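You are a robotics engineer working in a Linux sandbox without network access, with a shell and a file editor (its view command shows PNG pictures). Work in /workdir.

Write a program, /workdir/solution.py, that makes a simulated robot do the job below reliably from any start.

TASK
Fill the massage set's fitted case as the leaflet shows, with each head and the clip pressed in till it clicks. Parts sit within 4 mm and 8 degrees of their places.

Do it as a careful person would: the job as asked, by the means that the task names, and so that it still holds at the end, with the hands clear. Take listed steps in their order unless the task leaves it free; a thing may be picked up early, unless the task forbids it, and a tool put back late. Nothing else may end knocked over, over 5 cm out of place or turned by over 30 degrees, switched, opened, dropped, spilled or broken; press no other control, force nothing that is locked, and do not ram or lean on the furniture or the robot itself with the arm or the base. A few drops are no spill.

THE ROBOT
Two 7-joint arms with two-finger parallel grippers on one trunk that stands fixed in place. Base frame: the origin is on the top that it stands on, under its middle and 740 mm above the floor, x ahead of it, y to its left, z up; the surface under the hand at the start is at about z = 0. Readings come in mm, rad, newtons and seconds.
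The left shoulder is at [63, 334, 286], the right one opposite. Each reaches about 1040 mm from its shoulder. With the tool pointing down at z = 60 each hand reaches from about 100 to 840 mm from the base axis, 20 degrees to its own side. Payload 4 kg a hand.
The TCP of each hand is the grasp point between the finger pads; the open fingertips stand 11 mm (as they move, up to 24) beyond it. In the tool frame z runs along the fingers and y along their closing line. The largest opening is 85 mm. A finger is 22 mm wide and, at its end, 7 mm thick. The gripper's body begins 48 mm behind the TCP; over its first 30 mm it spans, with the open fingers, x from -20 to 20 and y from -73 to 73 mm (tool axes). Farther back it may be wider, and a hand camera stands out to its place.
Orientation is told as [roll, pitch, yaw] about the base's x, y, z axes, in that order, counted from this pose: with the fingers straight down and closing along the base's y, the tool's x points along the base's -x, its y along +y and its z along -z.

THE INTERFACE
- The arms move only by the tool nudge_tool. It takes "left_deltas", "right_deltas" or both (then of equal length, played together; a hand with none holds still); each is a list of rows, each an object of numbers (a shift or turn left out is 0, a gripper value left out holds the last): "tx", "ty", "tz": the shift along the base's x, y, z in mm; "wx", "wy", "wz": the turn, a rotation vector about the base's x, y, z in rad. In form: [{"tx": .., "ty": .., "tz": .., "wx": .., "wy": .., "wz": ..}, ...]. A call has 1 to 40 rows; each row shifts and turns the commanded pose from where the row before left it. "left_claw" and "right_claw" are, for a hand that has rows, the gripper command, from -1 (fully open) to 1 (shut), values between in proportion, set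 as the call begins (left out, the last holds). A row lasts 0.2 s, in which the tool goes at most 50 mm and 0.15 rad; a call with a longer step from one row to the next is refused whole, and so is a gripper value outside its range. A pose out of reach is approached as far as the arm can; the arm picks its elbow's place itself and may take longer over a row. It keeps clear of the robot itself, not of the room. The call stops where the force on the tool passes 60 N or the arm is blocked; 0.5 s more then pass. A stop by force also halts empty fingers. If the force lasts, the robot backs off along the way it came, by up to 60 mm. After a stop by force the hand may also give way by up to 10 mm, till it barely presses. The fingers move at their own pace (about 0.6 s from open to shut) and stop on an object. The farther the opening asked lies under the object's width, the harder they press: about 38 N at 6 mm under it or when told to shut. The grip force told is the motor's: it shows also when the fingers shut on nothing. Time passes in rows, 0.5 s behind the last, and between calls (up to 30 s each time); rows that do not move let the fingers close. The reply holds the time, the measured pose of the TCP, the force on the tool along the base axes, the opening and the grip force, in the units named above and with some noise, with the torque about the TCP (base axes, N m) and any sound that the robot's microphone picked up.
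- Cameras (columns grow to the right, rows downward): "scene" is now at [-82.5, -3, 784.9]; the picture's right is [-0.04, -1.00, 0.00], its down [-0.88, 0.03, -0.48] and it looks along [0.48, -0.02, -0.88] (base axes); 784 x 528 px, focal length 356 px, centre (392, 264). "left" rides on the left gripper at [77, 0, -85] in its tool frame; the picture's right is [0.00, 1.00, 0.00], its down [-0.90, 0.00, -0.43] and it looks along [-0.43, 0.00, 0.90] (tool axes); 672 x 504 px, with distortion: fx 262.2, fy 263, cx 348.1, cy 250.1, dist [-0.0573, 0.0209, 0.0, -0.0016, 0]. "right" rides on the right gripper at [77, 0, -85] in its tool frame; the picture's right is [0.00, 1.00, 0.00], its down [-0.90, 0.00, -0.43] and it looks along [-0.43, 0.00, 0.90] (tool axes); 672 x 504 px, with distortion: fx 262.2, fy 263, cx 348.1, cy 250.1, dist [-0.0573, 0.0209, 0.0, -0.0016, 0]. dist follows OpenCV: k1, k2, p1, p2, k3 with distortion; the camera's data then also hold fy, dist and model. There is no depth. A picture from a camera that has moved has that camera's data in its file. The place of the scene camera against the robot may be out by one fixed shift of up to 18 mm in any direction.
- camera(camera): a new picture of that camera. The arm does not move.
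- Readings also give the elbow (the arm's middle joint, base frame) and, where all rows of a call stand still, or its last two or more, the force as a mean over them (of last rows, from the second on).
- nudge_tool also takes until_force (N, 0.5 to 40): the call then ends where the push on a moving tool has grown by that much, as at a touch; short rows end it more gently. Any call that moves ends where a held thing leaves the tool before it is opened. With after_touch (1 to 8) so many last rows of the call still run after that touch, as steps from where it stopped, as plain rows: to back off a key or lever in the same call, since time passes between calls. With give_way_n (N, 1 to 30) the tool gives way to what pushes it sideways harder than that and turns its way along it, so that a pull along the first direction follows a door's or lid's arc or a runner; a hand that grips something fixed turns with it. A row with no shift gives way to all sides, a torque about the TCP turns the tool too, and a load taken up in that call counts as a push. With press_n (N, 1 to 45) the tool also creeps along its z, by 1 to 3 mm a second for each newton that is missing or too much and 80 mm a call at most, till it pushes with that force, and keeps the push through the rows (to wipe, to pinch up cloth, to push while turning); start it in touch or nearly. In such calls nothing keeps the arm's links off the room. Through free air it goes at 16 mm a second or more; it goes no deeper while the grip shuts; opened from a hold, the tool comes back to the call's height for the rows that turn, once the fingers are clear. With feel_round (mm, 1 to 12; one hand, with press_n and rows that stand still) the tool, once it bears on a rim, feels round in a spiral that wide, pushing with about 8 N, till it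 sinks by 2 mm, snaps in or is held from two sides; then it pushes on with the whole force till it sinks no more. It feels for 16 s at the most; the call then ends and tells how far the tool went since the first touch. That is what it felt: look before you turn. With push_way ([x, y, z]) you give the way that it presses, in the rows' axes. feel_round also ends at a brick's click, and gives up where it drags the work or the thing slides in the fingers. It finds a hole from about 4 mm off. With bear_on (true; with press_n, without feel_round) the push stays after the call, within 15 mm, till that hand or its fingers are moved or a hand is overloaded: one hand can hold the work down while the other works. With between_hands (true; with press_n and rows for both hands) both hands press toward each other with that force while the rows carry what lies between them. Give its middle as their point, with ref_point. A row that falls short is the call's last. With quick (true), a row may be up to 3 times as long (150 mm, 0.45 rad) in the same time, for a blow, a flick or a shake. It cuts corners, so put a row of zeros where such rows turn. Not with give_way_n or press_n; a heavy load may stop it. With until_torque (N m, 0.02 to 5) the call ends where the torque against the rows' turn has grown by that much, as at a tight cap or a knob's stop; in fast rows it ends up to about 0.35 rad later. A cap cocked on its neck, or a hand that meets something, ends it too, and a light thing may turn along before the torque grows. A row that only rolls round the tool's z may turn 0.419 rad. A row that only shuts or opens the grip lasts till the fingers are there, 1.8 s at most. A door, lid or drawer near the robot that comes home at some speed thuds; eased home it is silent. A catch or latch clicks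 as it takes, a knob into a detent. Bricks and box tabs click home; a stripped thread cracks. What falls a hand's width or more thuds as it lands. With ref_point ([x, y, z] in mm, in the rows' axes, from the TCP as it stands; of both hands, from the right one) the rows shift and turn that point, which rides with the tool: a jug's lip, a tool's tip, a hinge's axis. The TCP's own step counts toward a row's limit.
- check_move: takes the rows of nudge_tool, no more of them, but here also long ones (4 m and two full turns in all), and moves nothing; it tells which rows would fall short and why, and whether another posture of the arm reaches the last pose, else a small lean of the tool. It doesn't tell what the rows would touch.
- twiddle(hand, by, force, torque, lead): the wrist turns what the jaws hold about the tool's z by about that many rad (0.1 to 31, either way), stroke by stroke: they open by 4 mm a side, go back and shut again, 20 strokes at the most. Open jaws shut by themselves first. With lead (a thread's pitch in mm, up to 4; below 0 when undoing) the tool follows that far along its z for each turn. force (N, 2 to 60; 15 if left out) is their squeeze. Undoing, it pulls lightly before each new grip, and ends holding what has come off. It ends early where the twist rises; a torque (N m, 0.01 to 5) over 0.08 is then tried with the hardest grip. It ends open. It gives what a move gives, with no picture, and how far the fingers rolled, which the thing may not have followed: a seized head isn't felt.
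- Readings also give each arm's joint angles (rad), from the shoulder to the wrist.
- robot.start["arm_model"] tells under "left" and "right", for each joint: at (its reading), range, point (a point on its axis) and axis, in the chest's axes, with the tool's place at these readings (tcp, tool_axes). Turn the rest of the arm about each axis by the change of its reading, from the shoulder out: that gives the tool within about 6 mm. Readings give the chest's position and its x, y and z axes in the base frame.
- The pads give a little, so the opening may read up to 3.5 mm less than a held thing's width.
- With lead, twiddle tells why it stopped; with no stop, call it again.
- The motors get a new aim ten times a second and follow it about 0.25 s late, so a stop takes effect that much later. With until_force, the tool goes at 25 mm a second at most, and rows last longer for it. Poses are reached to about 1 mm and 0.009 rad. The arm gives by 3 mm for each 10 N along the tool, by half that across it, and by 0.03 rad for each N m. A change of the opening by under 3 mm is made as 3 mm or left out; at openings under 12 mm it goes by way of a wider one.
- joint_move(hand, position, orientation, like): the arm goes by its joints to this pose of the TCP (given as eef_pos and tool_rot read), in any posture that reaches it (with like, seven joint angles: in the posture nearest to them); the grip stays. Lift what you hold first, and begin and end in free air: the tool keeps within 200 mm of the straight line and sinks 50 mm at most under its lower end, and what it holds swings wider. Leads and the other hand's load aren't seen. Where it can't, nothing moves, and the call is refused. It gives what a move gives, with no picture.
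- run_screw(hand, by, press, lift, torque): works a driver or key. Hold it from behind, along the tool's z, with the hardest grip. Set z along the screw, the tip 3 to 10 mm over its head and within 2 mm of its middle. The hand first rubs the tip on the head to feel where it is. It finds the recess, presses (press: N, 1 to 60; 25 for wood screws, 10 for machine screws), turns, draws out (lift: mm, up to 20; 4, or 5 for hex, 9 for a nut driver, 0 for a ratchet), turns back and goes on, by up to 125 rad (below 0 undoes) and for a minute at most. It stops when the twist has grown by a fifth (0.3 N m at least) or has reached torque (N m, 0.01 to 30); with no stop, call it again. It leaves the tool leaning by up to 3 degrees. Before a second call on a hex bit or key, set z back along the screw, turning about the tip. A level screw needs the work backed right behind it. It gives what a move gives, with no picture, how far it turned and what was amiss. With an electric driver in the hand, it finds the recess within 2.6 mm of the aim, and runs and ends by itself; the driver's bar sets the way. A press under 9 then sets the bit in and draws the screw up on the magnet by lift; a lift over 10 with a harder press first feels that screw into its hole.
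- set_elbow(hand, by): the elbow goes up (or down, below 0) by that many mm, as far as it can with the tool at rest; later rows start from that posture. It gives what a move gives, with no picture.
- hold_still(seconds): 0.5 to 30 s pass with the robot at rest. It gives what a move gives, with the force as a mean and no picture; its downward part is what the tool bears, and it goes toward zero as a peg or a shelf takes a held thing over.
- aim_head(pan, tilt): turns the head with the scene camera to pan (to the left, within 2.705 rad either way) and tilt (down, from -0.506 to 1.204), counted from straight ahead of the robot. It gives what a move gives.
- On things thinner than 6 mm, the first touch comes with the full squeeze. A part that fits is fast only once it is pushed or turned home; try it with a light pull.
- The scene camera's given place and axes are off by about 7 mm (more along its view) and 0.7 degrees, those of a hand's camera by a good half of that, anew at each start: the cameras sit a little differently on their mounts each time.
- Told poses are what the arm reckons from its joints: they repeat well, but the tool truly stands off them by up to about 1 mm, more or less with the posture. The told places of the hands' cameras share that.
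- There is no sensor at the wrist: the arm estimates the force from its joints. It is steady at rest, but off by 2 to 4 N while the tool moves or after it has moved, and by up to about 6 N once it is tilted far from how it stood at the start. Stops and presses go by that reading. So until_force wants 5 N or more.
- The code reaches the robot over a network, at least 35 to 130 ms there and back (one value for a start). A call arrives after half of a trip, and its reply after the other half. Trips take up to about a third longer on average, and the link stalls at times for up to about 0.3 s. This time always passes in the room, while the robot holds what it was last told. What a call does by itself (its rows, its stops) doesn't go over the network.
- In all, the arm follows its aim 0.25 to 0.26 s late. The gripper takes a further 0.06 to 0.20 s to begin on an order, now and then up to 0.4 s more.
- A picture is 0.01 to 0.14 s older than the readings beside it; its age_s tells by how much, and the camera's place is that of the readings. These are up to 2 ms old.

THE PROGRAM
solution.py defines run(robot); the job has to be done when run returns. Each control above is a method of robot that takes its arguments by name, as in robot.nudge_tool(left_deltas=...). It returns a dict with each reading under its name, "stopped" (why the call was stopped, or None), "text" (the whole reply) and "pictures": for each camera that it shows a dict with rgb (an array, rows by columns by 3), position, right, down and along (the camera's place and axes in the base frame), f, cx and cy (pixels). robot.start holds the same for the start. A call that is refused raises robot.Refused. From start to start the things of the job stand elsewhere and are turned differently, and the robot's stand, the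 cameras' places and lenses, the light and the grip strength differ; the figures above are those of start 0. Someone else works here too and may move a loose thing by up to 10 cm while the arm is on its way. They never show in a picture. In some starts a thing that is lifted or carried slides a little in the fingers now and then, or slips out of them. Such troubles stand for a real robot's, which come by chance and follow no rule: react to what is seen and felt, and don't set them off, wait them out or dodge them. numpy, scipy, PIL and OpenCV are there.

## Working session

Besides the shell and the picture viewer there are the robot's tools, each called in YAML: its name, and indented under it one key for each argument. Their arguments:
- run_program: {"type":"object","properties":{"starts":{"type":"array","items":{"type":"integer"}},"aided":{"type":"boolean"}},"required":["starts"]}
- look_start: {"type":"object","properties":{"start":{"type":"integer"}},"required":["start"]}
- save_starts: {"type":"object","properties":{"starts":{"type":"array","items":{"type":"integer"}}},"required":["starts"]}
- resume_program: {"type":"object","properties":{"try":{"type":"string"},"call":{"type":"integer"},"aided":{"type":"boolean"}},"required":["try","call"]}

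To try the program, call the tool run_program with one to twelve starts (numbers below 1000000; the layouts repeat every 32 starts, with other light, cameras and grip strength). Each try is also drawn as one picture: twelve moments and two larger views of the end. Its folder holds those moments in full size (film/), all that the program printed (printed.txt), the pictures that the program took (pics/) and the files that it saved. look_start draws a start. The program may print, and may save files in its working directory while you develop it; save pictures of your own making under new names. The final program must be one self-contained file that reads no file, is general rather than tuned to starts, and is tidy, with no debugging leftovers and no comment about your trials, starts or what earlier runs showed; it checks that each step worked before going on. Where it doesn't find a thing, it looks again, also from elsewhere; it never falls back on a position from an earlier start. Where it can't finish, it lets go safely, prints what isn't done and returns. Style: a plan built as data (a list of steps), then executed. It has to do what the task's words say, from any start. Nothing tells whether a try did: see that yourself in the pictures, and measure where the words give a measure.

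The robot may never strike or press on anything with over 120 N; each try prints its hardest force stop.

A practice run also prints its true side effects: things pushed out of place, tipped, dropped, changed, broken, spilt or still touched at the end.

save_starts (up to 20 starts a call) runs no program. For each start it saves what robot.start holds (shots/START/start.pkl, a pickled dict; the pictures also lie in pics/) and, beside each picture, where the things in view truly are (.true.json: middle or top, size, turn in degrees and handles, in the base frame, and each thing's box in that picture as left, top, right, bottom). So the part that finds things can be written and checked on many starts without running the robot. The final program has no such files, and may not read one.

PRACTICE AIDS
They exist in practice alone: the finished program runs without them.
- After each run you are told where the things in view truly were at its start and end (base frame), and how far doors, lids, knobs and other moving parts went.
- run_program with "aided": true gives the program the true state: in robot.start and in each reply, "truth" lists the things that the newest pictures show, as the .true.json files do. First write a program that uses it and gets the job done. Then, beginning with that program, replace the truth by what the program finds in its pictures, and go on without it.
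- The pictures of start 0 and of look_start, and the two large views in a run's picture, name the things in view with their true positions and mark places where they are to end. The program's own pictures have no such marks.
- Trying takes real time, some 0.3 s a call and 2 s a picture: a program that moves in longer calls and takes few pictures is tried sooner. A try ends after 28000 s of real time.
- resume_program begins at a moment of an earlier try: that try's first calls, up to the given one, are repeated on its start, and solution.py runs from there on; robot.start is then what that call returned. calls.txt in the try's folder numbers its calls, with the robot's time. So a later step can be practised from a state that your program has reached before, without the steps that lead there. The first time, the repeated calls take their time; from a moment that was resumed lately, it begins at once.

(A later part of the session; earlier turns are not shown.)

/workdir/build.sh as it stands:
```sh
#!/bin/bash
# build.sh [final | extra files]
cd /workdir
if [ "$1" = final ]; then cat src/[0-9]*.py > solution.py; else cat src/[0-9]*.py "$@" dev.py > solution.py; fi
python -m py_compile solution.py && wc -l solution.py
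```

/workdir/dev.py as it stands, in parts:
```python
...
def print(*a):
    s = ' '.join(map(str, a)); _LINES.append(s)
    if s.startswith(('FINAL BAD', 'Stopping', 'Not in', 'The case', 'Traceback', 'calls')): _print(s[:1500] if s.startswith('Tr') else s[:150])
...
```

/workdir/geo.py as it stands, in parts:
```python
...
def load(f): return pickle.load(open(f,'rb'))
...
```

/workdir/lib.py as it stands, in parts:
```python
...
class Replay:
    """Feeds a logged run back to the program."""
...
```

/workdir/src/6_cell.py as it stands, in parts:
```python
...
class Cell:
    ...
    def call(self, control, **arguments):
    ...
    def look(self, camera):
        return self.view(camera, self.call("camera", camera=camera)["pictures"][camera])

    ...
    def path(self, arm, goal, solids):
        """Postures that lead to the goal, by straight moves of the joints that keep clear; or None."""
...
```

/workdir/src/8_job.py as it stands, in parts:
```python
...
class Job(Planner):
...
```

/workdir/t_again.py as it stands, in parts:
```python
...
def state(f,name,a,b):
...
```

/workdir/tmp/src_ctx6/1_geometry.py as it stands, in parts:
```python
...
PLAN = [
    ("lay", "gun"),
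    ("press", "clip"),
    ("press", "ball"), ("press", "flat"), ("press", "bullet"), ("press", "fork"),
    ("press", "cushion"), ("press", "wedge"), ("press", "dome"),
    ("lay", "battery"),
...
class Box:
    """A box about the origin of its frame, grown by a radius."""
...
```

```bash
cd /workdir && cat > tmp/mk77.py <<'E'
import sys; sys.path.insert(0,'/workdir')
from t_again import *
j,V,t=state('027_start77','fork',255,265)
bx=lambda L:[(b.frame,b.half,b.radius) for b in L]
R=Replay('027_start77')
pickle.dump(dict(start=R.start,case=j.case,fixes=j.fixes,walls=bx(j.walls),leaflets=bx(j.leaflets),clutter=bx(j.clutter),poses=j.poses,lost=np.array(t['centre'],float)),open('/workdir/tmp/s77.pkl','wb'))
print(j.poses.keys(), t)
E
python tmp/mk77.py
cat > resume77.py <<'E'

import pickle as _pk
_S = _pk.load(open('/workdir/tmp/s77.pkl', 'rb'))
_init = Job.__init__
def _init2(self, robot):
    now = robot.start; robot.start = _S['start']; _init(self, robot); robot.start = now
    self.call('hold_still', seconds=0.5)
    for a in self.arms.values(): a.aim = a.tool
def _stock(self):
    self.case, self.fixes, self.poses = _S['case'], _S['fixes'], _S['poses']
    for k in ('walls', 'leaflets', 'clutter'): setattr(self, k, [Box(*b) for b in _S[k]])
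    self.lost['fork'] = _S['lost']; self.taken |= {'fork', 'gun', 'clip', 'ball', 'flat', 'bullet'}
    self.done += ['gun', 'clip', 'ball', 'flat', 'bullet']
    for c in self.fixes: self.look(c)
Job.__init__, Job.take_stock = _init2, _stock
PLAN[:] = PLAN[5:]
E
./build.sh resume77.py
```

```text
dict_keys(['gun', 'clip', 'ball', 'flat', 'bullet', 'cushion', 'wedge', 'dome', 'battery', 'charger', 'bottle']) {'name': 'fork head', 'centre': [288.0, -122.0, 18.0], 'size': [36.0, 20.0, 66.0], 'yaw': -176.0, 'tilt': 74, 'foot_top_z': [-8.0, 44.0]}
2110 solution.py
```

resume_program:
  try: "027_start77"
  call: 265
  aided: true

```text
start 77: the program ran to its end; ended at 1114 s after 324 calls; force stops 0; side effects: none; picture: runs/029_start77/film.png
truly, at the start (base frame, mm): fitted case middle [385.0, 83.0, 15.0], turned -93.0 degrees; display massage gun middle [316.0, 403.0, 24.0], turned -172.0 degrees; battery pack middle [474.0, 442.0, 18.0], turned -61.0 degrees; charger middle [207.0, -359.0, 32.0], turned -126.0 degrees; oil bottle middle [187.0, -261.0, 38.0], turned 152.0 degrees; ball head middle [325.0, -263.0, 16.0], turned 30.0 degrees; flat head middle [350.0, -180.0, 15.0], turned -2.0 degrees; bullet head middle [512.0, -169.0, 12.0], turned 162.0 degrees; fork head middle [419.0, -179.0, 10.0], turned -80.0 degrees; cushion head middle [380.0, -351.0, 18.0], turned 88.0 degrees; wedge head middle [210.0, -118.0, 11.0], turned -89.0 degrees; dome head middle [417.0, -244.0, 14.0], turned 16.0 degrees; holding clip middle [106.0, 194.0, 10.0], turned 132.0 degrees; leaflet middle [639.0, 97.0, 133.0], turned -88.0 degrees; bulb cage middle [365.0, -475.0, 38.0], turned -90.0 degrees; bulb cage middle [365.0, -565.0, 38.0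], turned -90.0 degrees
truly, at the end (base frame, mm): fitted case middle [385.0, 83.0, 15.0], turned -93.0 degrees; display massage gun middle [361.0, 164.0, 36.0], turned -94.0 degrees; battery pack middle [332.0, 43.0, 30.0], turned -93.0 degrees; charger middle [299.0, -39.0, 44.0], turned -93.0 degrees; oil bottle middle [373.0, -40.0, 50.0], turned 177.0 degrees; ball head middle [474.0, 232.0, 45.0], turned 88.0 degrees; flat head middle [472.0, 181.0, 38.0], turned 160.0 degrees; bullet head middle [469.0, 129.0, 46.0], turned 176.0 degrees; fork head middle [467.0, 79.0, 45.0], turned -93.0 degrees; cushion head middle [464.0, 28.0, 41.0], turned 176.0 degrees; wedge head middle [461.0, -23.0, 45.0], turned 87.0 degrees; dome head middle [459.0, -74.0, 38.0], turned 166.0 degrees; holding clip middle [345.0, 197.0, 39.0], turned 87.0 degrees; leaflet middle [639.0, 97.0, 133.0], turned -88.0 degrees; bulb cage middle [365.0, -475.0, 38.0], turned -90.0 degrees
The case is filled.
calls 324 clock 1113.3 real 239 cpu 40
```

```bash
cd /workdir && sed -n 1,40p runs/029_start77/dbg.txt | cut -c1-200; tail -3 runs/029_start77/dbg.txt; ./build.sh final; python tmp/unused.py
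```

```text
[4 550s] stock {'gun': 1, 'clip': 1, 'ball': 0, 'flat': 0, 'bullet': 1, 'fork': None, 'cushion': 0, 'wedge': 0, 'dome': 7, 'battery': 0, 'charger': 0, 'bottle': 0} clutter 24
[4 550s] ===== fork
[4 550s] FIND AGAIN fork
[15 565s]  found [-0.3  0.6  2. ] {'name': 'fork head', 'centre': [288.0, -122.0, 18.0], 'size': [36.0, 20.0, 66.0], 'yaw': -176.0, 'tilt': 74, 'foot_top_z': [-8.0, 44.0]}
fork: the fork can't be taken from where it seems to lie
[15 565s] FIND AGAIN fork
[26 588s]  found [-0.2  0.5  1.7] {'name': 'fork head', 'centre': [288.0, -122.0, 18.0], 'size': [36.0, 20.0, 66.0], 'yaw': -176.0, 'tilt': 74, 'foot_top_z': [-8.0, 44.0]}
[26 588s] stroke left wedge at [ 233. -118.   26.] lean 0 w 20 cost 1.9
[27 598s] park right
[30 604s]  refit (1.00 n126 1.0/0.3) [1. 0. 0.]
[33 609s]  refit (0.98 n195 1.0/0.1) [2.  0.  0.1]
[36 613s] stroke left wedge at [217. -10.  26.] lean 0 w 20 cost 0.1
[38 615s]  load 1 (0.57 n89 0.0/0.0) (0.99 n154 0.7/1.1) [-0.7  0.4 -0.5  0.4  1.   0.3] err [1.2 0.4 1.1] tilt 89/90 gap 19.6
[40 621s]  feel {} miss [0.71 0.45 8.2 ] F [-1.5 -2.7 -2.6] gap 20.0 True bottom 11.1
[43 625s] stroke left fork at [ 285. -122.   30.] lean 16 w 66.0 cost 11.0
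[46 635s]  refit (1.00 n113 0.6/0.0) [0.2 0.9 1.7]
[49 640s]  refit (0.80 n203 0.6/0.0) [0.1 1.5 1.8]
[52 645s] stroke left fork at [195.  90.  29.] lean 1 w 66.0 cost 1.6
[54 649s]  load 1 (0.87 n181 0.0/0.0) (0.97 n203 0.7/2.9) [-0.2 -0.1 -0.3  0.9 -2.7  0.7] err [0.2 1.3 1.8] tilt 89/90 gap 65.9
[56 654s]  feel {} miss [-0.35 -0.16  9.6 ] F [-1.3 -1.5 -0.5] gap 65.7 True bottom 19.5
[59 659s] stroke right fork at [172.  90.  31.] lean 0 w 20 cost 2.7
[60 661s] park left
[63 668s]  refit (0.99 n99 2.1/0.9) [ 0.2  0.4 -0. ]
[66 673s]  refit (0.97 n119 0.0/0.0) [ 0.2  0.4 -0. ]
[69 678s] handover [370. -26. 153.] [ -44.    0.   13. -127.    0. -127.]
[74 695s]  load 2 (0.41 n70 0.0/0.0) (0.98 n165 1.6/6.5) [-1.2 -0.2 -0.9 -6.4  1.2  0.7] err [0.  0.9 0.9] tilt 46/47 gap 19.6
[83 704s]  load 2 (0.70 n136 0.0/0.0) (0.87 n179 1.3/0.8) [-0.6  0.5 -0.1 -0.7 -0.4  0.1] err [0.6 1.5 1. ] tilt 46/47 gap 18.1
[83 704s] stroke left fork at [466.  81.  66.] lean 1 w 18 cost 0.4
[85 710s]  load 1 (0.97 n90 0.0/0.0) (0.98 n92 0.2/0.4) [ 0.  0.  0. -0.  0.  0.] err [1.  0.3 1. ] tilt 0/0 gap 18.1
[91 717s]  feel {'force': 10, 'step': 3} miss [ 0.16  0.01 18.26] F [-0.3 -1.1 -0.1] gap 18.1 True bottom 18.2
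   TEXT 92 nudge_tool ['heard: snap']
[92 720s]  feel {'force': 24, 'step': 2} miss [ 5.02 -3.35 27.97] F [ 0.7 -1.3 -0.5] gap 18.1 True bottom 13.6
[96 725s]  SEAT fork
[96 725s] ===== cushion
[96 725s] stroke left cushion at [ 381. -330.   30.] lean 8 w 20 cost 1.5
[97 727s] park right
[100 736s]  refit (1.00 n105 0.4/0.0) [ 0.3 -0.3 -0.5]
[102 740s]  feel {} miss [-0.59  0.94 -1.49] F [-0.5 -2.3 -0.2] gap 40.0 False None
[103 740s]  refit (0.98 n142 1.5/0.0) [ 0.7 -1.8 -0.4]
[107 746s] handover [370.  24. 155.] [-44.   0.  18. -75.  75. -66.]
The case is filled.
FINAL OK gun 1.1/0/1 clip 1.0/0/0 ball 1.0/1/0 flat 0.5/0/0 bullet 0.8/1/0 fork 0.3/0/0 cushion 0.3/0/0 wedge 0.6/0/0 dome 0.5/0/0 battery 2.6/0/0 charger 2.0/0/0 bottle 1.7/0/0
calls 324 clock 1113.3 real 239 cpu 40
1997 solution.py
unused def __post_init__
default never overridden sheet_edges others
default never overridden part_edges others
default never overridden part_edges darks
default never overridden fit_part slack
default never overridden fit_part frame
118
```

```bash
cd /workdir && cat src/2_*.py src/3_*.py
```

```text
# ---------------------------------------------------------------------------- the things

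FOAM_TOP, FLOOR = 30.0, 12.0  # the heights of the foam and of its pockets' floors
# A piece's colour is a hue in degrees, DARK or WHITE. A METAL piece shows only by its outline,
# and a PLAIN one is not looked for.
DARK, WHITE, METAL, PLAIN = "dark", "white", "metal", "plain"
UPRIGHT, ON_ITS_SIDE, ON_EDGE, UPSIDE_DOWN = np.eye(4), turn("y", 90), turn("x", 90), turn("y", 180)


def lathe(*profile):
    """The convex solid got by turning the (radius, z) pairs about z."""
    a = np.linspace(0, 2 * np.pi, 32, endpoint=False)
    return np.vstack([np.c_[r * np.cos(a), r * np.sin(a), np.full(len(a), z)] for r, z in profile])


def block(x, y, z, rounding=0.0):
    corners = np.array(list(product(x, y, z)), float)
    if not rounding:
        return corners
    outward = np.sign(corners - corners.mean(0))
    ways = unit(np.array([w for w in product((0, 1, 2), repeat=3) if any(w)], float))
    return (corners[:, None] + rounding * outward[:, None] * (ways - 1)).reshape(-1, 3)


def painted(colour, *solids):
    return [(solid, colour) for solid in solids]


@dataclass
class Grip:
    """A way to hold a part, in its frame: the pads close along `across` on the point `at`."""
    at: tuple
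    across: tuple
    width: float
    depth: float  # how far the fingertips reach past that point
    rolls: bool = False  # round there, so that the fingers may come from any side
    cost: float = 0  # for a grip that is only second best


@dataclass
class Part:
    """A part in its own frame: z points up as it sits in the case, from its lowest point."""
    pieces: list  # convex solids with their colours, the most telling one first
    place: np.ndarray  # in the case's frame
    turns: int  # how many turns about z look the same; 0 if it is round
    top_grips: list  # from above when it is upright
    side_grips: list = field(default_factory=list)  # when it lies on its side
    rests: list = field(default_factory=lambda: [UPRIGHT])  # how it can lie, the usual way first
    tops: list = field(default_factory=list)  # where a fingertip feels whether it is right down

    def __post_init__(self):
        self.cloud = np.vstack([solid for solid, _ in self.pieces])
        self.middle = (self.cloud.min(0) + self.cloud.max(0)) / 2
        self.size = np.linalg.norm(self.cloud - self.middle, axis=1).max()
        self.boxes = [box(*zip(solid.min(0), solid.max(0))) for solid, _ in self.pieces]
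        self.skin = np.vstack([b.skin(14) for b in self.boxes])
        self.colours = list(dict.fromkeys(c for _, c in self.pieces if c not in (METAL, PLAIN)))

    def resting(self, xy, yaw, rest, level=0.0):
        """Its pose with the middle over xy, lying on a surface at that level."""
        T = turn("z", yaw) @ rest @ pose(-self.middle)
        return shift(xy[0], xy[1], level - carry(T, self.cloud)[:, 2].min()) @ T

    def alike(self, T):
        """The poses that look the same as T."""
        n = self.turns or 8
        return [T @ turn("z", 360 * k / n) for k in range(n)]


def head(hole, colour, tilt, width, solids, breadth=None):
    """A head that is round, or else `width` thick and `breadth` wide; it lies tilted by `tilt`."""
    stem = lathe((8.6, 0), (10, 1.4), (10, 31))
    length = max(solid[:, 2].max() for solid in solids)
    return Part(painted(colour, stem, *solids), shift(-153 + 51 * hole, 82, FLOOR) @ turn("z", 90),
                turns=2 if breadth else 0,
                top_grips=[Grip((0, 0, 44), (1, 0, 0), width, 14)],
                side_grips=[Grip((0, 0, 10), (0, 1, 0), 20, 11, rolls=True),
                            Grip((0, 0, 10), (1, 0, 0), 20, 11, rolls=True),
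                            Grip((0, 0, 43), (0, 1, 0), breadth or width, 9, rolls=not breadth, cost=5),
                            Grip((0, 0, length / 2), (0, 0, 1), length, 9, cost=6)],
                rests=[turn("y", 90 - tilt), UPRIGHT, ON_EDGE if breadth else UPSIDE_DOWN])


def along(axis, solid, x=0, y=0, z=0):
    """A turned solid laid along x or y."""
    return carry(shift(x, y, z) @ (turn("y", 90) if axis == "x" else turn("x", -90)), solid)


PRONG = lathe((6, 38), (6, 59), (2.8, 66))
PARTS = {
    "gun": Part(
        painted(DARK, along("x", lathe((19, -77.5), (24, -73), (24, 29)), y=48, z=24),
                along("x", lathe((24, 37), (24, 50), (16, 62)), y=48, z=24),
                along("y", lathe((19, -60), (19, 40)), x=-32.5, z=24),
                along("y", lathe((24, -72), (24, -60)), x=-32.5, z=24))
        + painted(94, along("x", lathe((24, 29), (24, 37)), y=48, z=24))
        + painted(METAL, along("x", lathe((12, 62), (12, 77.5)), y=48, z=24)),
        shift(-80.7, -28, FLOOR), 1,  # 1 mm back, as only its rear end is tapered
        top_grips=[Grip((-32.5, 7, 24), (1, 0, 0), 38, 5, rolls=True),
                   Grip((3, 48, 24), (0, 1, 0), 48, 5, rolls=True)],
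        tops=[(-60, 48, 48), (45, 48, 48), (-32.5, -66, 48)]),
    "clip": Part(
        painted(178, block((-10, 10), (-41, 41), (45, 54)), block((-10, 10), (-41, -33), (0, 54)),
                block((-10, 10), (33, 41), (0, 54))),
        shift(-112.1, -45, FLOOR) @ turn("z", 90), 2,
        top_grips=[Grip((0, 0, 50), (1, 0, 0), 20, 3)],
        side_grips=[Grip((0, -37, 16), (0, 1, 0), 8, 7), Grip((0, 37, 16), (0, 1, 0), 8, 7),
                    Grip((0, 0, 49.5), (0, 0, 1), 9, 7, cost=1),
                    Grip((0, -37, 16), (1, 0, 0), 20, 7, cost=1), Grip((0, 37, 16), (1, 0, 0), 20, 7, cost=1)],
        rests=[ON_ITS_SIDE, UPRIGHT, UPSIDE_DOWN, ON_EDGE]),
    "ball": head(0, DARK, 12, 38, [lathe(*[(19 * np.sin(a), 47 - 19 * np.cos(a))
                                           for a in np.linspace(0.1, 3.1, 18)])]),
    "flat": head(1, 218, 12, 36, [lathe((11, 30), (18, 37), (18, 50), (16, 52))]),
    "bullet": head(2, 23, 0, 24, [lathe((12, 30), (12, 46), (10.7, 53), (8, 60), (2, 68))]),
    "fork": head(3, 103, -2.5, 18, [block((-9, 9), (-18, 18), (30, 44), 4), PRONG + (0, 12, 0),
                                    PRONG - (0, 12, 0)], breadth=36),
    "cushion": head(4, 2, 0, 35, [lathe((11, 30), (17.5, 35), (17.5, 42)), lathe((15, 42), (15, 46)),
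                                  lathe((17.5, 46), (17.5, 53), (8, 58))]),
    "wedge": head(5, 46, 0, 22, [np.vstack([block((-11, 11), (-11, 11), (30, 30)),
                                            block((-11, 11), (-17, 17), (36, 47)),
                                            block((-2, 2), (-17, 17), (66, 66))])], breadth=34),
    "dome": head(6, 270, 9, 30, [lathe((11, 30), (15, 34), (15, 44), (7, 51))]),
    "battery": Part(
        painted(DARK, block((-17.5, 17.5), (-46, 46), (0, 35), 4)), shift(41, -49, FLOOR), 2,
        top_grips=[Grip((0, y, 27), (1, 0, 0), 35, 8, cost=abs(y) / 6) for y in (0, -20, 20)],
        tops=[(0, -33, 35), (0, 33, 35)]),
    "charger": Part(
        painted(WHITE, block((-22.5, 22.5), (-14.5, 14.5), (0, 45), 3))
        + painted(METAL, *[lathe((2, 45), (2, 64)) + (x, 0, 0) for x in (-9.5, 9.5)]),
        shift(125, -78, FLOOR), 2,
        top_grips=[Grip((0, 0, 35), (0, 1, 0), 29, 12), Grip((0, 0, 35), (1, 0, 0), 45, 12)],
        side_grips=[Grip((0, 0, 9), (0, 1, 0), 29, 9), Grip((0, 0, 9), (1, 0, 0), 45, 9)],
        rests=[UPRIGHT, ON_EDGE, ON_ITS_SIDE], tops=[(0, 0, 64)]),
    "bottle": Part(
        painted(25, lathe((16, 43), (16, 47), (10, 59)), lathe((16, 0), (16, 13)))
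        + painted(DARK, lathe((9.7, 59), (9.7, 75))) + painted(PLAIN, lathe((16, 13), (16, 43))),
        shift(125, -5, FLOOR), 0,
        top_grips=[Grip((0, 0, 38), (1, 0, 0), 32, 14)],
        side_grips=[Grip((0, 0, 10), (0, 1, 0), 32, 10, rolls=True)],
        rests=[UPRIGHT, ON_ITS_SIDE], tops=[(0, 0, 75)]),
}


def rectangle(x, y, width, height):
    return np.array([(-1, -1), (1, -1), (1, 1), (-1, 1)]) * (width / 2, height / 2) + (x, y)


def circle(x, y, radius):
    a = np.linspace(0, 2 * np.pi, 24, endpoint=False)
    return np.c_[x + radius * np.cos(a), y + radius * np.sin(a)]


# The light foam's outline and its dark pockets, in the case's frame.
FOAM = rectangle(0, 0, 372, 222)
POCKETS = [circle(-153 + 51 * k, 82, 10.4) for k in range(7)] + [
    np.array([(-159, -5.5), (-137.7, -5.5), (-137.7, -101.6), (-86.6, -101.6), (-86.6, -5.5),
              (-0.5, -5.5), (-0.5, 45.6), (-159, 45.6)]),
    rectangle(41, -49.1, 38.2, 95.2), rectangle(125.1, -78.1, 48.1, 32), circle(125.1, -5, 17.2),
    rectangle(-149.2, -45.1, 9.2, 21.2), rectangle(-75.1, -45.1, 9.2, 21.2)]
CASE_BOX = box((-190, 190), (-115, 115), (0, FOAM_TOP))
CASE_DARKS = [box(*zip(patch.min(0), patch.max(0)), (FOAM_TOP - 1, FOAM_TOP))
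              for patch in (*POCKETS[:7], POCKETS[7][1:5], POCKETS[7][[0, 6]], *POCKETS[8:])]
CASE_DARKS += [box((s * 186, s * 190), (-115, 115), (0, FOAM_TOP)) for s in (-1, 1)]
CASE_DARKS += [box((-190, 190), (s * 111, s * 115), (0, FOAM_TOP)) for s in (-1, 1)]


def foam_edges():
    """Points on the foam's edges, and the ways from them into the foam."""
    points, ways = [], []
    for corners, side in [(FOAM, -1)] + [(pocket, 1) for pocket in POCKETS]:
        for a, b in zip(corners, np.roll(corners, -1, 0)):
            length = np.linalg.norm(b - a)
            shares = np.linspace(3 / length, 1 - 3 / length, int(length / 6) + 1) if length > 7 else [0.5]
            for share in shares:
                points.append((*(a + share * (b - a)), FOAM_TOP))
                ways.append((side * (b[1] - a[1]) / length, side * (a[0] - b[0]) / length, 0))
    return np.array(points), np.array(ways)


FOAM_EDGES = foam_edges()

# A leaflet's face leans back from its foot, which lies along y; its stand is behind it.
LEAN = turn("y", 27)
LEAFLET_BOX = box((0, 130), (-212, 212), (0, 300)).moved(LEAN)
_RUN = np.linspace(-0.92, 0.92, 16)
LEAFLET_EDGES = (
    carry(LEAN, [(0, 210 * y, 148.5 * (1 + z)) for t in _RUN for y, z in ((t, -1), (t, 1), (-1, t), (1, t))]),
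    carry(LEAN, [(0, 0, 1), (0, 0, -1), (0, 1, 0), (0, -1, 0)] * len(_RUN)))


# ---------------------------------------------------------------------------- pictures

class View:
    """A picture with its camera, and the boxes that stand in its way."""

    def __init__(self, picture, camera, fix, blockers):
        self.camera, self.blockers = camera, blockers
        self.told = camera_pose(picture)
        self.eye = self.told @ fix
        self.focus = np.array([picture["f"], picture.get("fy", picture["f"])], float)
        self.centre = np.array([picture["cx"], picture["cy"]], float)
        self.bend = np.array(picture.get("dist", np.zeros(5)), float)
        rgb = np.asarray(picture["rgb"], np.float32)
        some = rgb[::4, ::4].reshape(-1, 3) + 1
        some = some[some.mean(1) > 0.6 * np.percentile(some.mean(1), 80)]
        cast = np.median(some / some.mean(1, keepdims=True), 0) * np.median(some.mean(1))
        self.rgb = (rgb / cast).astype(np.float32)  # the table comes out near (1, 1, 1)
        self.grey = smooth(self.rgb.mean(2), 0.6)

    def project(self, points):
        local = (np.asarray(points, float) - self.eye[:3, 3]) @ self.eye[:3, :3]
        x, y = (np.clip(local[..., k] / np.maximum(local[..., 2], 1), -4, 4) for k in (0, 1))
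        k1, k2, p1, p2, k3 = self.bend
        r2 = x * x + y * y
        radial = 1 + r2 * (k1 + r2 * (k2 + r2 * k3))
        return np.stack([x * radial + 2 * p1 * x * y + p2 * (r2 + 2 * x * x),
                         y * radial + p1 * (r2 + 2 * y * y) + 2 * p2 * x * y], -1) * self.focus + self.centre

    def ground(self, pixels, level):
        """The points at that height that the pixels show."""
        flat = (np.asarray(pixels, float).reshape(-1, 1, 2) - self.centre) / self.focus
        flat = cv2.undistortPoints(flat, np.eye(3), self.bend).reshape(-1, 2)
        rays = np.c_[flat, np.ones(len(flat))] @ self.eye[:3, :3].T
        points = self.eye[:3, 3] + rays * ((level - self.eye[2, 3]) / np.minimum(rays[:, 2:], -1e-3))
        return points.reshape(np.shape(pixels)[:-1] + (3,))

    def scale(self, points):
        """Pixels for each mm at those points."""
        return self.focus[0] / np.maximum((points - self.eye[:3, 3]) @ self.eye[:3, 2], 1)

    def sees(self, points, others=(), grow=1.5):
        pixels = self.project(points)
        seen = ((pixels > 3) & (pixels < np.array(self.grey.shape[::-1]) - 4)).all(-1)
        for b in (*self.blockers, *others):
            seen[seen] = ~b.hides(self.eye[:3, 3], points[seen], grow)
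        return seen

    def clear(self, others=()):
        """A picture that is 1 where nothing known stands in front of the table."""
        height, width = self.grey.shape
        pixels = np.stack(np.meshgrid(np.arange(0, width, 4), np.arange(0, height, 4)), -1) + 1.5
        seen = self.sees(self.ground(pixels, 0), others, grow=3)
        return cv2.resize(seen.astype(np.float32), (width, height), interpolation=cv2.INTER_NEAREST)

    @lru_cache(16)
    def cues(self, colour):
        """Pictures of which at least one falls at the edge of a thing of that colour."""
        if colour == DARK:
            return [-self.grey]
        if colour == METAL:
            return [self.grey, -self.grey]
        rgb = smooth(self.rgb, 0.6)
        if colour == WHITE:  # it may be shaded, but it is always warmer than the foam
            return [self.grey, -self.grey, 1.5 * smooth(rgb[..., 0] - rgb[..., 2], 0.8)]
        pure = cv2.cvtColor(np.float32([[[colour, 1, 1]]]), cv2.COLOR_HSV2RGB)[0, 0]
        way = unit(pure - pure.mean())
        aside = np.cross(way, unit(np.ones(3))).astype(np.float32)
        return [np.maximum(rgb @ way - 1.2 * np.abs(rgb @ aside), 0) * 1.6]

    @lru_cache(56)
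    def mask(self, colour):
        """From 0 to 1, how surely each pixel has that colour; with None, any that isn't the table's."""
        hue, strength, value = cv2.split(cv2.cvtColor(smooth(self.rgb, 0.7), cv2.COLOR_RGB2HSV))
        if colour == WHITE:
            mask = np.clip((self.grey / self.backdrop(120) - 1.04) / 0.09, 0, 1) * (strength < 0.2)
        elif colour == DARK:
            shade = value / self.backdrop(220)
            darkest = np.maximum(cv2.erode(shade, np.ones((self.window(20),) * 2)), 0.25)
            mask = np.clip((0.82 - shade) / 0.27, 0, 1) * (strength * value < 0.12)
            mask *= np.clip((darkest + 0.3 - shade) / 0.12, 0, 1)  # not the shadow around a dark thing
        elif colour is None:
            mask = (self.mask(DARK) > 0.85) | ((strength > 0.3) & (value > 0.2))
        else:
            off = np.abs((hue - colour + 180) % 360 - 180)
            mask = (off < (11 if colour < 60 else 22)) & (strength > 0.3) & (strength * value > 0.07)
        return mask.astype(np.float32)

    def backdrop(self, span):
        """The usual brightness within about that span of mm."""
        small = np.clip(self.grey[::4, ::4] * 120, 0, 255).astype(np.uint8)
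        usual = cv2.medianBlur(small, self.window(span / 4)).astype(np.float32) / 120
        return cv2.resize(np.maximum(usual, 0.5), self.grey.shape[::-1])

    def window(self, span):
        """An odd number of pixels that covers about that span of mm on the table."""
        return int(span * self.focus[0] / max(self.eye[2, 3] - 40, 120) / 2) * 2 + 1


def smooth(image, sigma):
    return cv2.GaussianBlur(image, (0, 0), sigma)


def camera_pose(picture):
    axes = np.column_stack([picture[k] for k in ("right", "down", "along")])
    return pose(picture["position"], squared_up(axes))


def sample(image, pixels, how=cv2.INTER_LINEAR):
    if not np.size(pixels):
        return np.zeros(np.shape(pixels)[:-1], np.float32)
    grid = np.asarray(pixels, np.float32).reshape(len(pixels), -1, 2)
    return cv2.remap(image, grid, None, how, borderMode=cv2.BORDER_REPLICATE).reshape(np.shape(pixels)[:-1])


def steps_along(images, pixels, ways, reach):
    """Where one of the images falls most steeply along each way: the offset, and by how much."""
    offsets = np.arange(-reach - 1.5, reach + 1.6, 0.25)
    spots = pixels[:, None] + ways[:, None] * offsets[:, None]
    lines = np.array([sample(image, spots, cv2.INTER_CUBIC) for image in images])
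    fall = (lines[..., :-8] - lines[..., 8:]).max(0)
    offsets = offsets[4:-4]
    best = (fall * (1 - 0.4 * (offsets / reach) ** 2))[:, 1:-1].argmax(1) + 1
    rows = np.arange(len(best))
    for _ in range(2):
        best = np.clip(best + np.stack([fall[rows, best + k] for k in (-1, 0, 1)]).argmax(0) - 1,
                       1, len(offsets) - 2)
    a, b, c = (fall[rows, best + k] for k in (-1, 0, 1))
    return offsets[best] + 0.25 * np.clip(0.5 * (c - a) / np.maximum(2 * b - a - c, 1e-6), -1, 1), b


@dataclass
class Edges:
    """Points of a model's outline in one view, with how far outside them the true edge lies."""
    view: View
    points: np.ndarray
    ways: np.ndarray
    offsets: np.ndarray
    falls: np.ndarray

    def slopes(self, frame):
        """How the offsets shrink as the model shifts and turns in that frame."""
        here = self.view.project(self.points)
        push = np.stack([((self.view.project(self.points + 0.1 * axis) - here) * self.ways).sum(1) * 10
                         for axis in frame[:3, :3].T], 1)
        return np.c_[push, np.cross(carry(inverse(frame), self.points), push)]

    def weights(self, reach):
        sure = np.clip((self.falls - 0.03) / 0.08, 0, 1)
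        return sure / (1 + (self.offsets / max(0.3 * reach, 0.5)) ** 2) ** 1.5

    def matched(self):
        return (self.falls > 0.045) & (np.abs(self.offsets) < np.maximum(1.3, 0.6 * self.view.scale(self.points)))


def sheet_edges(border, normal, T, view, reach, others=()):
    """The edges of a light, flat sheet, given as points on its border and the ways inward."""
    points, inward, normal = carry(T, border[0]), border[1] @ T[:3, :3].T, T[:3, :3] @ normal
    seen = view.sees(points + 0.5 * normal, others, grow=3)
    points, inward = points[seen], inward[seen]
    pixels = view.project(points)
    edge = unit(view.project(points + 0.1 * np.cross(inward, normal)) - pixels)
    ways = np.c_[edge[:, 1], -edge[:, 0]]
    ways *= np.sign(((pixels - view.project(points + 0.1 * inward)) * ways).sum(1))[:, None]
    return Edges(view, points, ways, *steps_along([view.grey], pixels, ways, reach))


case_edges = partial(sheet_edges, FOAM_EDGES, (0, 0, 1))
leaflet_edges = partial(sheet_edges, LEAFLET_EDGES, -LEAN[:3, 0])


def hulls(part, T, view):
    """Each piece's outline in the picture: its corners there and in space."""
    for solid, colour in part.pieces:
        points = carry(T, solid)
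        pixels = view.project(points)
        order = cv2.convexHull(pixels.astype(np.float32), returnPoints=False)[:, 0]
        yield pixels[order], points[order], colour


def part_edges(part, T, view, reach, others=(), darks=()):
    """The part's outline, but for what the `others` hide and what is dark before the `darks`."""
    shapes = list(hulls(part, T, view))
    sides = [np.roll(pixels, -1, 0) - pixels for pixels, _, _ in shapes]
    normals = [unit(np.c_[side[:, 1], -side[:, 0]]) for side in sides]
    found = []
    for k, (pixels, corners, colour) in enumerate(shapes):
        if colour == PLAIN:
            continue
        run = np.r_[0, np.cumsum(np.linalg.norm(sides[k], axis=1) + 1e-9)]
        marks = np.arange(0.5, run[-1], max(2.0, run[-1] / 150))
        side = np.searchsorted(run, marks) - 1
        share = ((marks - run[side]) / np.diff(run)[side])[:, None]
        points = corners[side] * (1 - share) + np.roll(corners, -1, 0)[side] * share
        spots, ways = view.project(points), normals[k][side]
        free = view.sees(points, others)
        if colour == DARK:
            free &= view.sees(10 * points - 9 * view.eye[:3, 3], darks)
        for j, (other, _, _) in enumerate(shapes):
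            if j != k:
                free &= (((spots + 1.5 * ways)[:, None] - other) * normals[j]).sum(2).max(1) > 0.3
        found.append((points[free], ways[free], *steps_along(view.cues(colour), spots[free], ways[free], reach)))
    return Edges(view, *map(np.concatenate, zip(*found)))


@dataclass
class Fit:
    pose: np.ndarray
    total: int  # how many points of the outline are in sight
    count: int  # how many of them lie on an edge

    @property
    def share(self):
        return self.count / max(self.total, 1)

    def good(self, share=0.6, count=25):
        return self.share >= share and self.count >= count


def fit(edges_of, T, views, frame, slack, reaches, range_doubt=0.0):
    """Moves a model from the pose T onto its edges in the views.

    It may shift (mm) and turn (degrees) by about `slack` along and about the axes of `frame`.
    Later views may stand off against the first by the arms' small errors, and the model's
    apparent size tells its distance from a camera to no better than `range_doubt` mm.
    """
    doubts = [np.diag(np.r_[slack[:3], np.radians(slack[3:])] ** 2)]
    for k, view in enumerate(views):
        ray = unit(carry(inverse(frame), view.eye[:3, 3]))
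        doubts.append((0.9 if k else 0.02) ** 2 * np.eye(3) + range_doubt ** 2 * np.outer(ray, ray))
    stiffness = np.linalg.inv(block_diag(*doubts))
    moved = np.zeros(len(stiffness))

    def measure(reach):
        for view, off in zip(views, moved[6:].reshape(-1, 3)):
            yield edges_of(frame @ pose(off) @ twist(moved[:6]) @ inverse(frame) @ T, view, reach)

    for reach in reaches:
        normal, pull = stiffness, -stiffness @ moved
        for k, edges in enumerate(measure(reach)):
            slopes = np.zeros((len(edges.points), len(moved)))
            slopes[:, :6] = edges.slopes(frame @ pose(moved[:3]))
            slopes[:, 3 * k + 6:3 * k + 9] = slopes[:, :3]
            weighted = slopes.T * edges.weights(reach)
            normal, pull = normal + weighted @ slopes, pull + weighted @ edges.offsets
        moved += np.linalg.solve(normal, pull)
    matched = np.concatenate([edges.matched() for edges in measure(2.5)])
    return Fit(frame @ twist(moved[:6]) @ inverse(frame) @ T, len(matched), matched.sum())


# How many pixels away an edge is looked for, round by round.
FROM_AFAR, FROM_NEARBY = (12, 10, 8, 6, 4, 3, 2, 2), (7, 5, 3, 2, 2)
ON_A_SURFACE = np.array([20, 20, 0.3, 0.1, 0.1, 20])
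SEEN_ASKEW = np.array([20, 20, 10, 1, 1, 20])  # by a camera whose pose is not known well


def fit_case(case, views, others=(), slack=ON_A_SURFACE):
    return fit(partial(case_edges, others=others), case, views, case, slack, FROM_NEARBY)


def fit_part(part, T, views, others=(), darks=(), reaches=FROM_NEARBY, slack=ON_A_SURFACE, frame=None):
    frame = pose(carry(T, part.middle)) if frame is None else frame
    edges_of = partial(part_edges, part, others=others, darks=darks)
    found = fit(edges_of, T, views, frame, slack, reaches, range_doubt=2.5)
    if not part.turns:  # a round part's turn about its own axis doesn't show
        found.pose = found.pose @ turn("z", -yaw_of(inverse(T) @ found.pose))
    return found
```

```bash
cd /workdir && cat src/5_*.py
```

```text
# ---------------------------------------------------------------------------- finding things

GRID = 4  # the spacing of a grid over the table
XS, YS = np.arange(-100, 860, GRID), np.arange(-860, 900, GRID)


def lay_out(view, images, level, xs=XS, ys=YS):
    """The view's images as seen from straight above, on a grid at that level."""
    pixels = view.project(np.stack(np.meshgrid(xs, ys, [level], indexing="ij"), -1)[:, :, 0])
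    return [sample(image, pixels) for image in images]


@lru_cache(None)
def case_pattern(yaw):
    """The case from above, on the grid: light foam within a dark rim and around dark pockets."""
    def draw(image, corners, value):
        fine = corners @ turn("z", yaw)[:2, :2].T * 2 / GRID + 116.5
        cv2.fillPoly(image, [np.round(16 * fine[:, ::-1]).astype(np.int32)], value, shift=4)

    pattern, inside = np.zeros((2, 232, 232), np.float32)
    draw(inside, rectangle(0, 0, 382, 232), 1)
    draw(pattern, FOAM, 1)
    for pocket in POCKETS:
        draw(pattern, pocket, 0)
    pattern = inside * (pattern - smooth(pattern, 8) / np.maximum(smooth(inside, 8), 1e-3))
    return cv2.resize(pattern, (116, 116), interpolation=cv2.INTER_AREA)


def find_case(view, others=(), near=None):
    """The case's fit in the view: anywhere, or turned much like the pose `near` and close to it."""
    light, seen = lay_out(view, [np.log(view.grey + 0.05), view.clear(others)], FOAM_TOP)
    light = seen * np.clip(light - smooth(light * seen, 4) / (smooth(seen, 4) + 1e-3), -0.25, 0.25)
    yaws, allowed = range(0, 360, 3), 1
    if near is not None:
        yaws = round(yaw_of(near) / 3) * 3 + np.arange(-3, 4, 3)
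        allowed = np.hypot(XS[:, None] - near[0, 3], YS - near[1, 3]) < 50
    guesses = []
    for yaw in yaws:
        score = cv2.filter2D(light, -1, case_pattern(yaw % 360), borderType=cv2.BORDER_CONSTANT) * allowed
        i, j = np.unravel_index(score.argmax(), score.shape)
        guesses.append((score[i, j], XS[i], YS[j], yaw))
    _, x, y, yaw = max(guesses)
    return fit_case(shift(x, y) @ turn("z", yaw), [view], others, slack=SEEN_ASKEW)


def calibrate(case, views):
    """The case's pose, and how each camera truly sits against its told pose, from the case's edges."""
    cameras = sorted({view.camera for view in views})
    slack = [[30, 30, 0.05, 2e-4, 2e-4, 0.1]]
    slack += [[20 if camera == "scene" else 6] * 3 + [0.012] * 3 for camera in cameras]
    slack += [[0.6] * 3 + [0.0015] * 3] * len(views)
    stiffness = 1 / np.ravel(slack) ** 2
    moved = np.zeros((len(slack), 6))
    for _ in range(3):
        normal, pull = np.diag(stiffness), -stiffness * moved.ravel()
        here = case @ twist(moved[0])
        for k, view in enumerate(views):
            blocks = [1 + cameras.index(view.camera), 1 + len(cameras) + k]
            view.eye = view.told @ twist(moved[blocks].sum(0))
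            seen = fit_case(here, [view], slack=SEEN_ASKEW) if moved.any() else find_case(view, near=here)
            if seen.good():
                edges = case_edges(seen.pose, view, 2)
                slopes = np.zeros((len(edges.points), len(slack), 6))
                slopes[:, 0], slopes[:, blocks] = edges.slopes(here), -edges.slopes(view.eye)[:, None]
                offsets = edges.offsets + slopes[:, 0] @ untwist(inverse(here) @ seen.pose)
                slopes = slopes.reshape(len(offsets), -1)
                weighted = slopes.T * edges.weights(2) * 4
                normal, pull = normal + weighted @ slopes, pull + weighted @ offsets
        moved += np.linalg.solve(normal, pull).reshape(-1, 6)
    fixes = {camera: twist(moved[1 + k]) for k, camera in enumerate(cameras)}
    for view in views:
        view.eye = view.told @ fixes[view.camera]
    return levelled(case @ twist(moved[0])), fixes


def find_leaflets(views, earlier):
    """The poses of the leaflets that stand at the back of the table; the `earlier` ones are tried too."""
    feet = np.array(list(product(range(400, 660, 10), range(-1200, 520, 10), (-3, 0, 3))), float)
    turns = Rotation.from_euler("z", feet[:, 2], degrees=True).as_matrix().transpose(0, 2, 1)
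    border, inward = (v[np.arange(len(v)) // 4 % 2 == 0] for v in LEAFLET_EDGES)
    inner, outer = ((border + s * inward) @ turns + (feet * (1, 1, 0))[:, None] for s in (7, -7))
    contrast, seen = 0, 1
    for view in views:
        light, clear = np.log(cv2.dilate(view.grey, np.ones((3, 3))) + 0.05), view.clear()
        near, far = view.project(inner), view.project(outer)
        both = sample(clear, near) * sample(clear, far)
        contrast, seen = contrast + both * np.clip(sample(light, near) - sample(light, far), -0.15, 0.15), seen + both
    found = []
    for _ in range(2):
        def vacant(y):
            return np.all([np.abs(y - leaflet.pose[1, 3]) > 430 for leaflet in found], 0)
        score, guesses = (contrast / seen).sum(1) + 10 * vacant(feet[:, 1]), [T for T in earlier if vacant(T[1, 3])]
        for _ in range(9):
            x, y, yaw = feet[score.argmax()]
            score[(np.abs(feet - (x, y, yaw)) < (15, 25, 1)).all(1)] = -np.inf
            guesses.append(shift(x, y) @ turn("z", yaw))
        slack = ON_A_SURFACE * (1, 1, 1, 1, 1, 0.2)
        fits = [fit(leaflet_edges, T, views, T, slack, (9, 7, 5, 3, 3)) for T in guesses]
        found.append(max(fits, key=lambda leaflet: leaflet.share * leaflet.count))
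    return [leaflet.pose for k, leaflet in enumerate(found) if k == 0 or leaflet.good(0.45, 15)]


def find_walls(views, others):
    """The x of the back wall and the y of the left one, from the dark seams at their feet."""
    depth, weight = np.zeros((2, 2, len(XS), len(YS)))
    for view in views:
        light, seen = lay_out(view, [np.log(view.grey + 0.05), view.clear(others)], 0)
        seen = cv2.erode(seen, np.ones((9, 9)))
        for axis in (0, 1):
            beside = np.minimum(np.roll(light, 4, axis), np.roll(light, -4, axis))
            depth[axis] += seen * np.clip(beside - light, -0.05, 0.15)
            weight[axis] += seen
    back = np.sum(depth[0], 1) / (np.sum(weight[0], 1) + 150)
    x = XS[np.argmax(back * (XS > 600))]
    rows = XS < x
    left = np.sum(depth[1][rows], 0) / (np.sum(weight[1][rows], 0) + 60)
    return x, YS[np.argmax(left * (YS > 400))]


def showing(points, colour):
    """The corners of that portion of a piece that shows its colour: white is bright only on top."""
    return points[points[:, 2] > points[:, 2].max() - 2] if colour == WHITE else points


def stencils(part, T, eye, spot, pitch, half):
    """For each of the part's colours, weights that are high on its image and low just around it.

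    The image is the one cast from the eye onto a level grid, centred on the spot.
    """
    def draw(points, shade):
        cast = eye + (points - eye) * (spot[2] - eye[2]) / np.minimum(points[:, 2:] - eye[2], -1)
        cells = np.round(16 * ((cast - spot)[:, 1::-1] / pitch + half)).astype(np.int32)
        cv2.fillConvexPoly(paint, cv2.convexHull(cells), shade, shift=4)

    paint = np.zeros((2 * half + 1,) * 2, np.uint8)
    solids = [(carry(T, solid), colour) for solid, colour in part.pieces]
    for points, colour in sorted(solids, key=lambda s: -np.linalg.norm(s[0].mean(0) - eye)):
        if colour not in part.colours or colour == WHITE:
            draw(points, 1)
        if colour in part.colours:
            draw(showing(points, colour), part.colours.index(colour) + 2)
    ring = (cv2.dilate(paint, np.ones((5, 5))) > 0) & (paint == 0)
    rim = cv2.erode(paint, np.ones((5, 5))) == 0
    inside = [(paint == k + 2) * (1 + 2 * rim) for k in range(len(part.colours))]
    return [(own / (own.sum() + 2) - ring / (ring.sum() + 1)).astype(np.float32) for own in inside]


class Search:
    """Looks for parts in a set of views, past the things that are known already."""

    def __init__(self, views, others):
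        self.views, self.others = views, others
        self.clear = [view.clear(others) for view in views]

    def agreed(self, colour, level):
        """On the grid: which share of the views that see a cell show the colour there, and their number."""
        shown, seen = np.sum([lay_out(view, [view.mask(colour) * clear, clear], level)
                              for view, clear in zip(self.views, self.clear)], 0)
        return shown / np.maximum(seen, 0.7), seen

    def find(self, part, rests, level, measure, where):
        """The part's likeliest pose, lying at that level in one of those ways, as (worth, pose or None).

        `where` tells whether a spot comes into question, and `measure` fits the part to the views.
        """
        usual = part.resting((0, 0), 0, rests[0], level)
        solid, colour = part.pieces[0]
        share = self.agreed(colour, showing(carry(usual, solid), colour)[:, 2].mean())[0]
        share = smooth(share, part.size / 4 / GRID) - 0.7 * smooth(share, part.size * 0.8 / GRID)
        peaks = np.argwhere((share > 0.12) & (share == cv2.dilate(share, np.ones((11, 11)))))
        spots = []
        for i, j in sorted(peaks, key=lambda cell: -share[tuple(cell)]):
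            spot = np.array([XS[i], YS[j], carry(usual, part.middle)[2]])
            if where(spot) and all(np.linalg.norm(spot - other) > 25 for other in spots):
                spots.append(spot)
        guesses = [guess for spot in spots[:12] for guess in self.match(part, rests, spot, level)]
        best = (0, None)
        for k, (score, T, views) in enumerate(sorted(guesses, key=lambda guess: -guess[0])[:5]):
            middle = pose(carry(T, part.middle))
            for yaw in (0, -12, 12) if k < 2 else (0,):
                found = measure(part, middle @ turn("z", yaw) @ inverse(middle) @ T, views, reaches=FROM_AFAR)
                worth = min(score, 0.9) * found.share * found.count / (found.count + 80)
                if worth > max(best[0], 0.1) and found.good(0.4, 20):
                    best = worth, found.pose
                if found.good(0.8):
                    break
        return best

    def match(self, part, rests, spot, level):
        """The best (score, pose, views) for each way of resting near that spot."""
        pitch = part.size / 18
        half, reach = 30, 12
        ticks = pitch * np.arange(-half - reach, half + reach + 1)
        patches = []
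        for view, clear in zip(self.views, self.clear):
            seen, *masks = lay_out(view, [clear, *map(view.mask, part.colours)], spot[2],
                                   spot[0] + ticks, spot[1] + ticks)
            ray = view.eye[:3, 3] - spot
            worth = seen[half:-half, half:-half].mean() ** 2 * min(view.focus[0] * ray[2] / (ray @ ray), 0.8)
            if worth > 0.04:
                patches.append((worth, view, [(mask - 0.5) * seen for mask in masks], seen))
        patches = sorted(patches, key=lambda patch: -patch[0])[:4]
        best = []
        for rest in rests if patches else ():
            guesses = []
            for yaw in range(0, 360, 12):
                T = part.resting(spot, yaw, rest, level)
                score, total = 0, 0
                for worth, view, masks, seen in patches:
                    for mask, stencil in zip(masks, stencils(part, T, view.eye[:3, 3], spot, pitch, half)):
                        score += worth * cv2.matchTemplate(mask, stencil, cv2.TM_CCORR)
                        total += worth * (0.1 + 0.45 * np.sum(np.abs(stencil) * seen[reach:-reach, reach:-reach]))
                i, j = np.unravel_index(score.argmax(), score.shape)
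                guesses.append((score[i, j] / total, shift((i - reach) * pitch, (j - reach) * pitch) @ T))
            best.append((*max(guesses, key=lambda guess: guess[0]), [patch[1] for patch in patches]))
        return best

    def clutter(self):
        """Boxes around whatever else the views agree to stand on the table."""
        boxes = []
        for level, top in ((12, 32), (40, 62), (65, 90)):
            share, seen = self.agreed(None, level)
            there = cv2.morphologyEx(np.uint8((share > 0.75) & (seen > 1.5)), cv2.MORPH_CLOSE, np.ones((5, 5)))
            cells = np.argwhere(there)
            points = np.c_[XS[cells[:, 0]], YS[cells[:, 1]], np.full(len(cells), 12)]
            for b in (*self.others, *STAND):
                there[tuple(cells[b.distance(points) < 14].T)] = 0
            for outline in cv2.findContours(there, cv2.RETR_EXTERNAL, cv2.CHAIN_APPROX_SIMPLE)[0]:
                (i, j), sides, yaw = cv2.minAreaRect(np.ascontiguousarray(outline[:, 0, ::-1]))
                if min(sides) * GRID > 8:
                    frame = shift(XS[0] + i * GRID, YS[0] + j * GRID, top / 2) @ turn("z", yaw)
                    boxes.append(Box(frame, np.r_[np.array(sides) * GRID / 2 + 4, top / 2]))
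        return boxes


def sight(view, points, others):
    """How well the view shows each point on the table, from 0 to 1."""
    rays = view.eye[:3, 3] - points
    sharpness = view.focus[0] * rays[:, 2] ** 2 / np.linalg.norm(rays, axis=1) ** 3
    return view.sees(points, others, grow=5) * np.minimum(sharpness / 0.5, 1)
```

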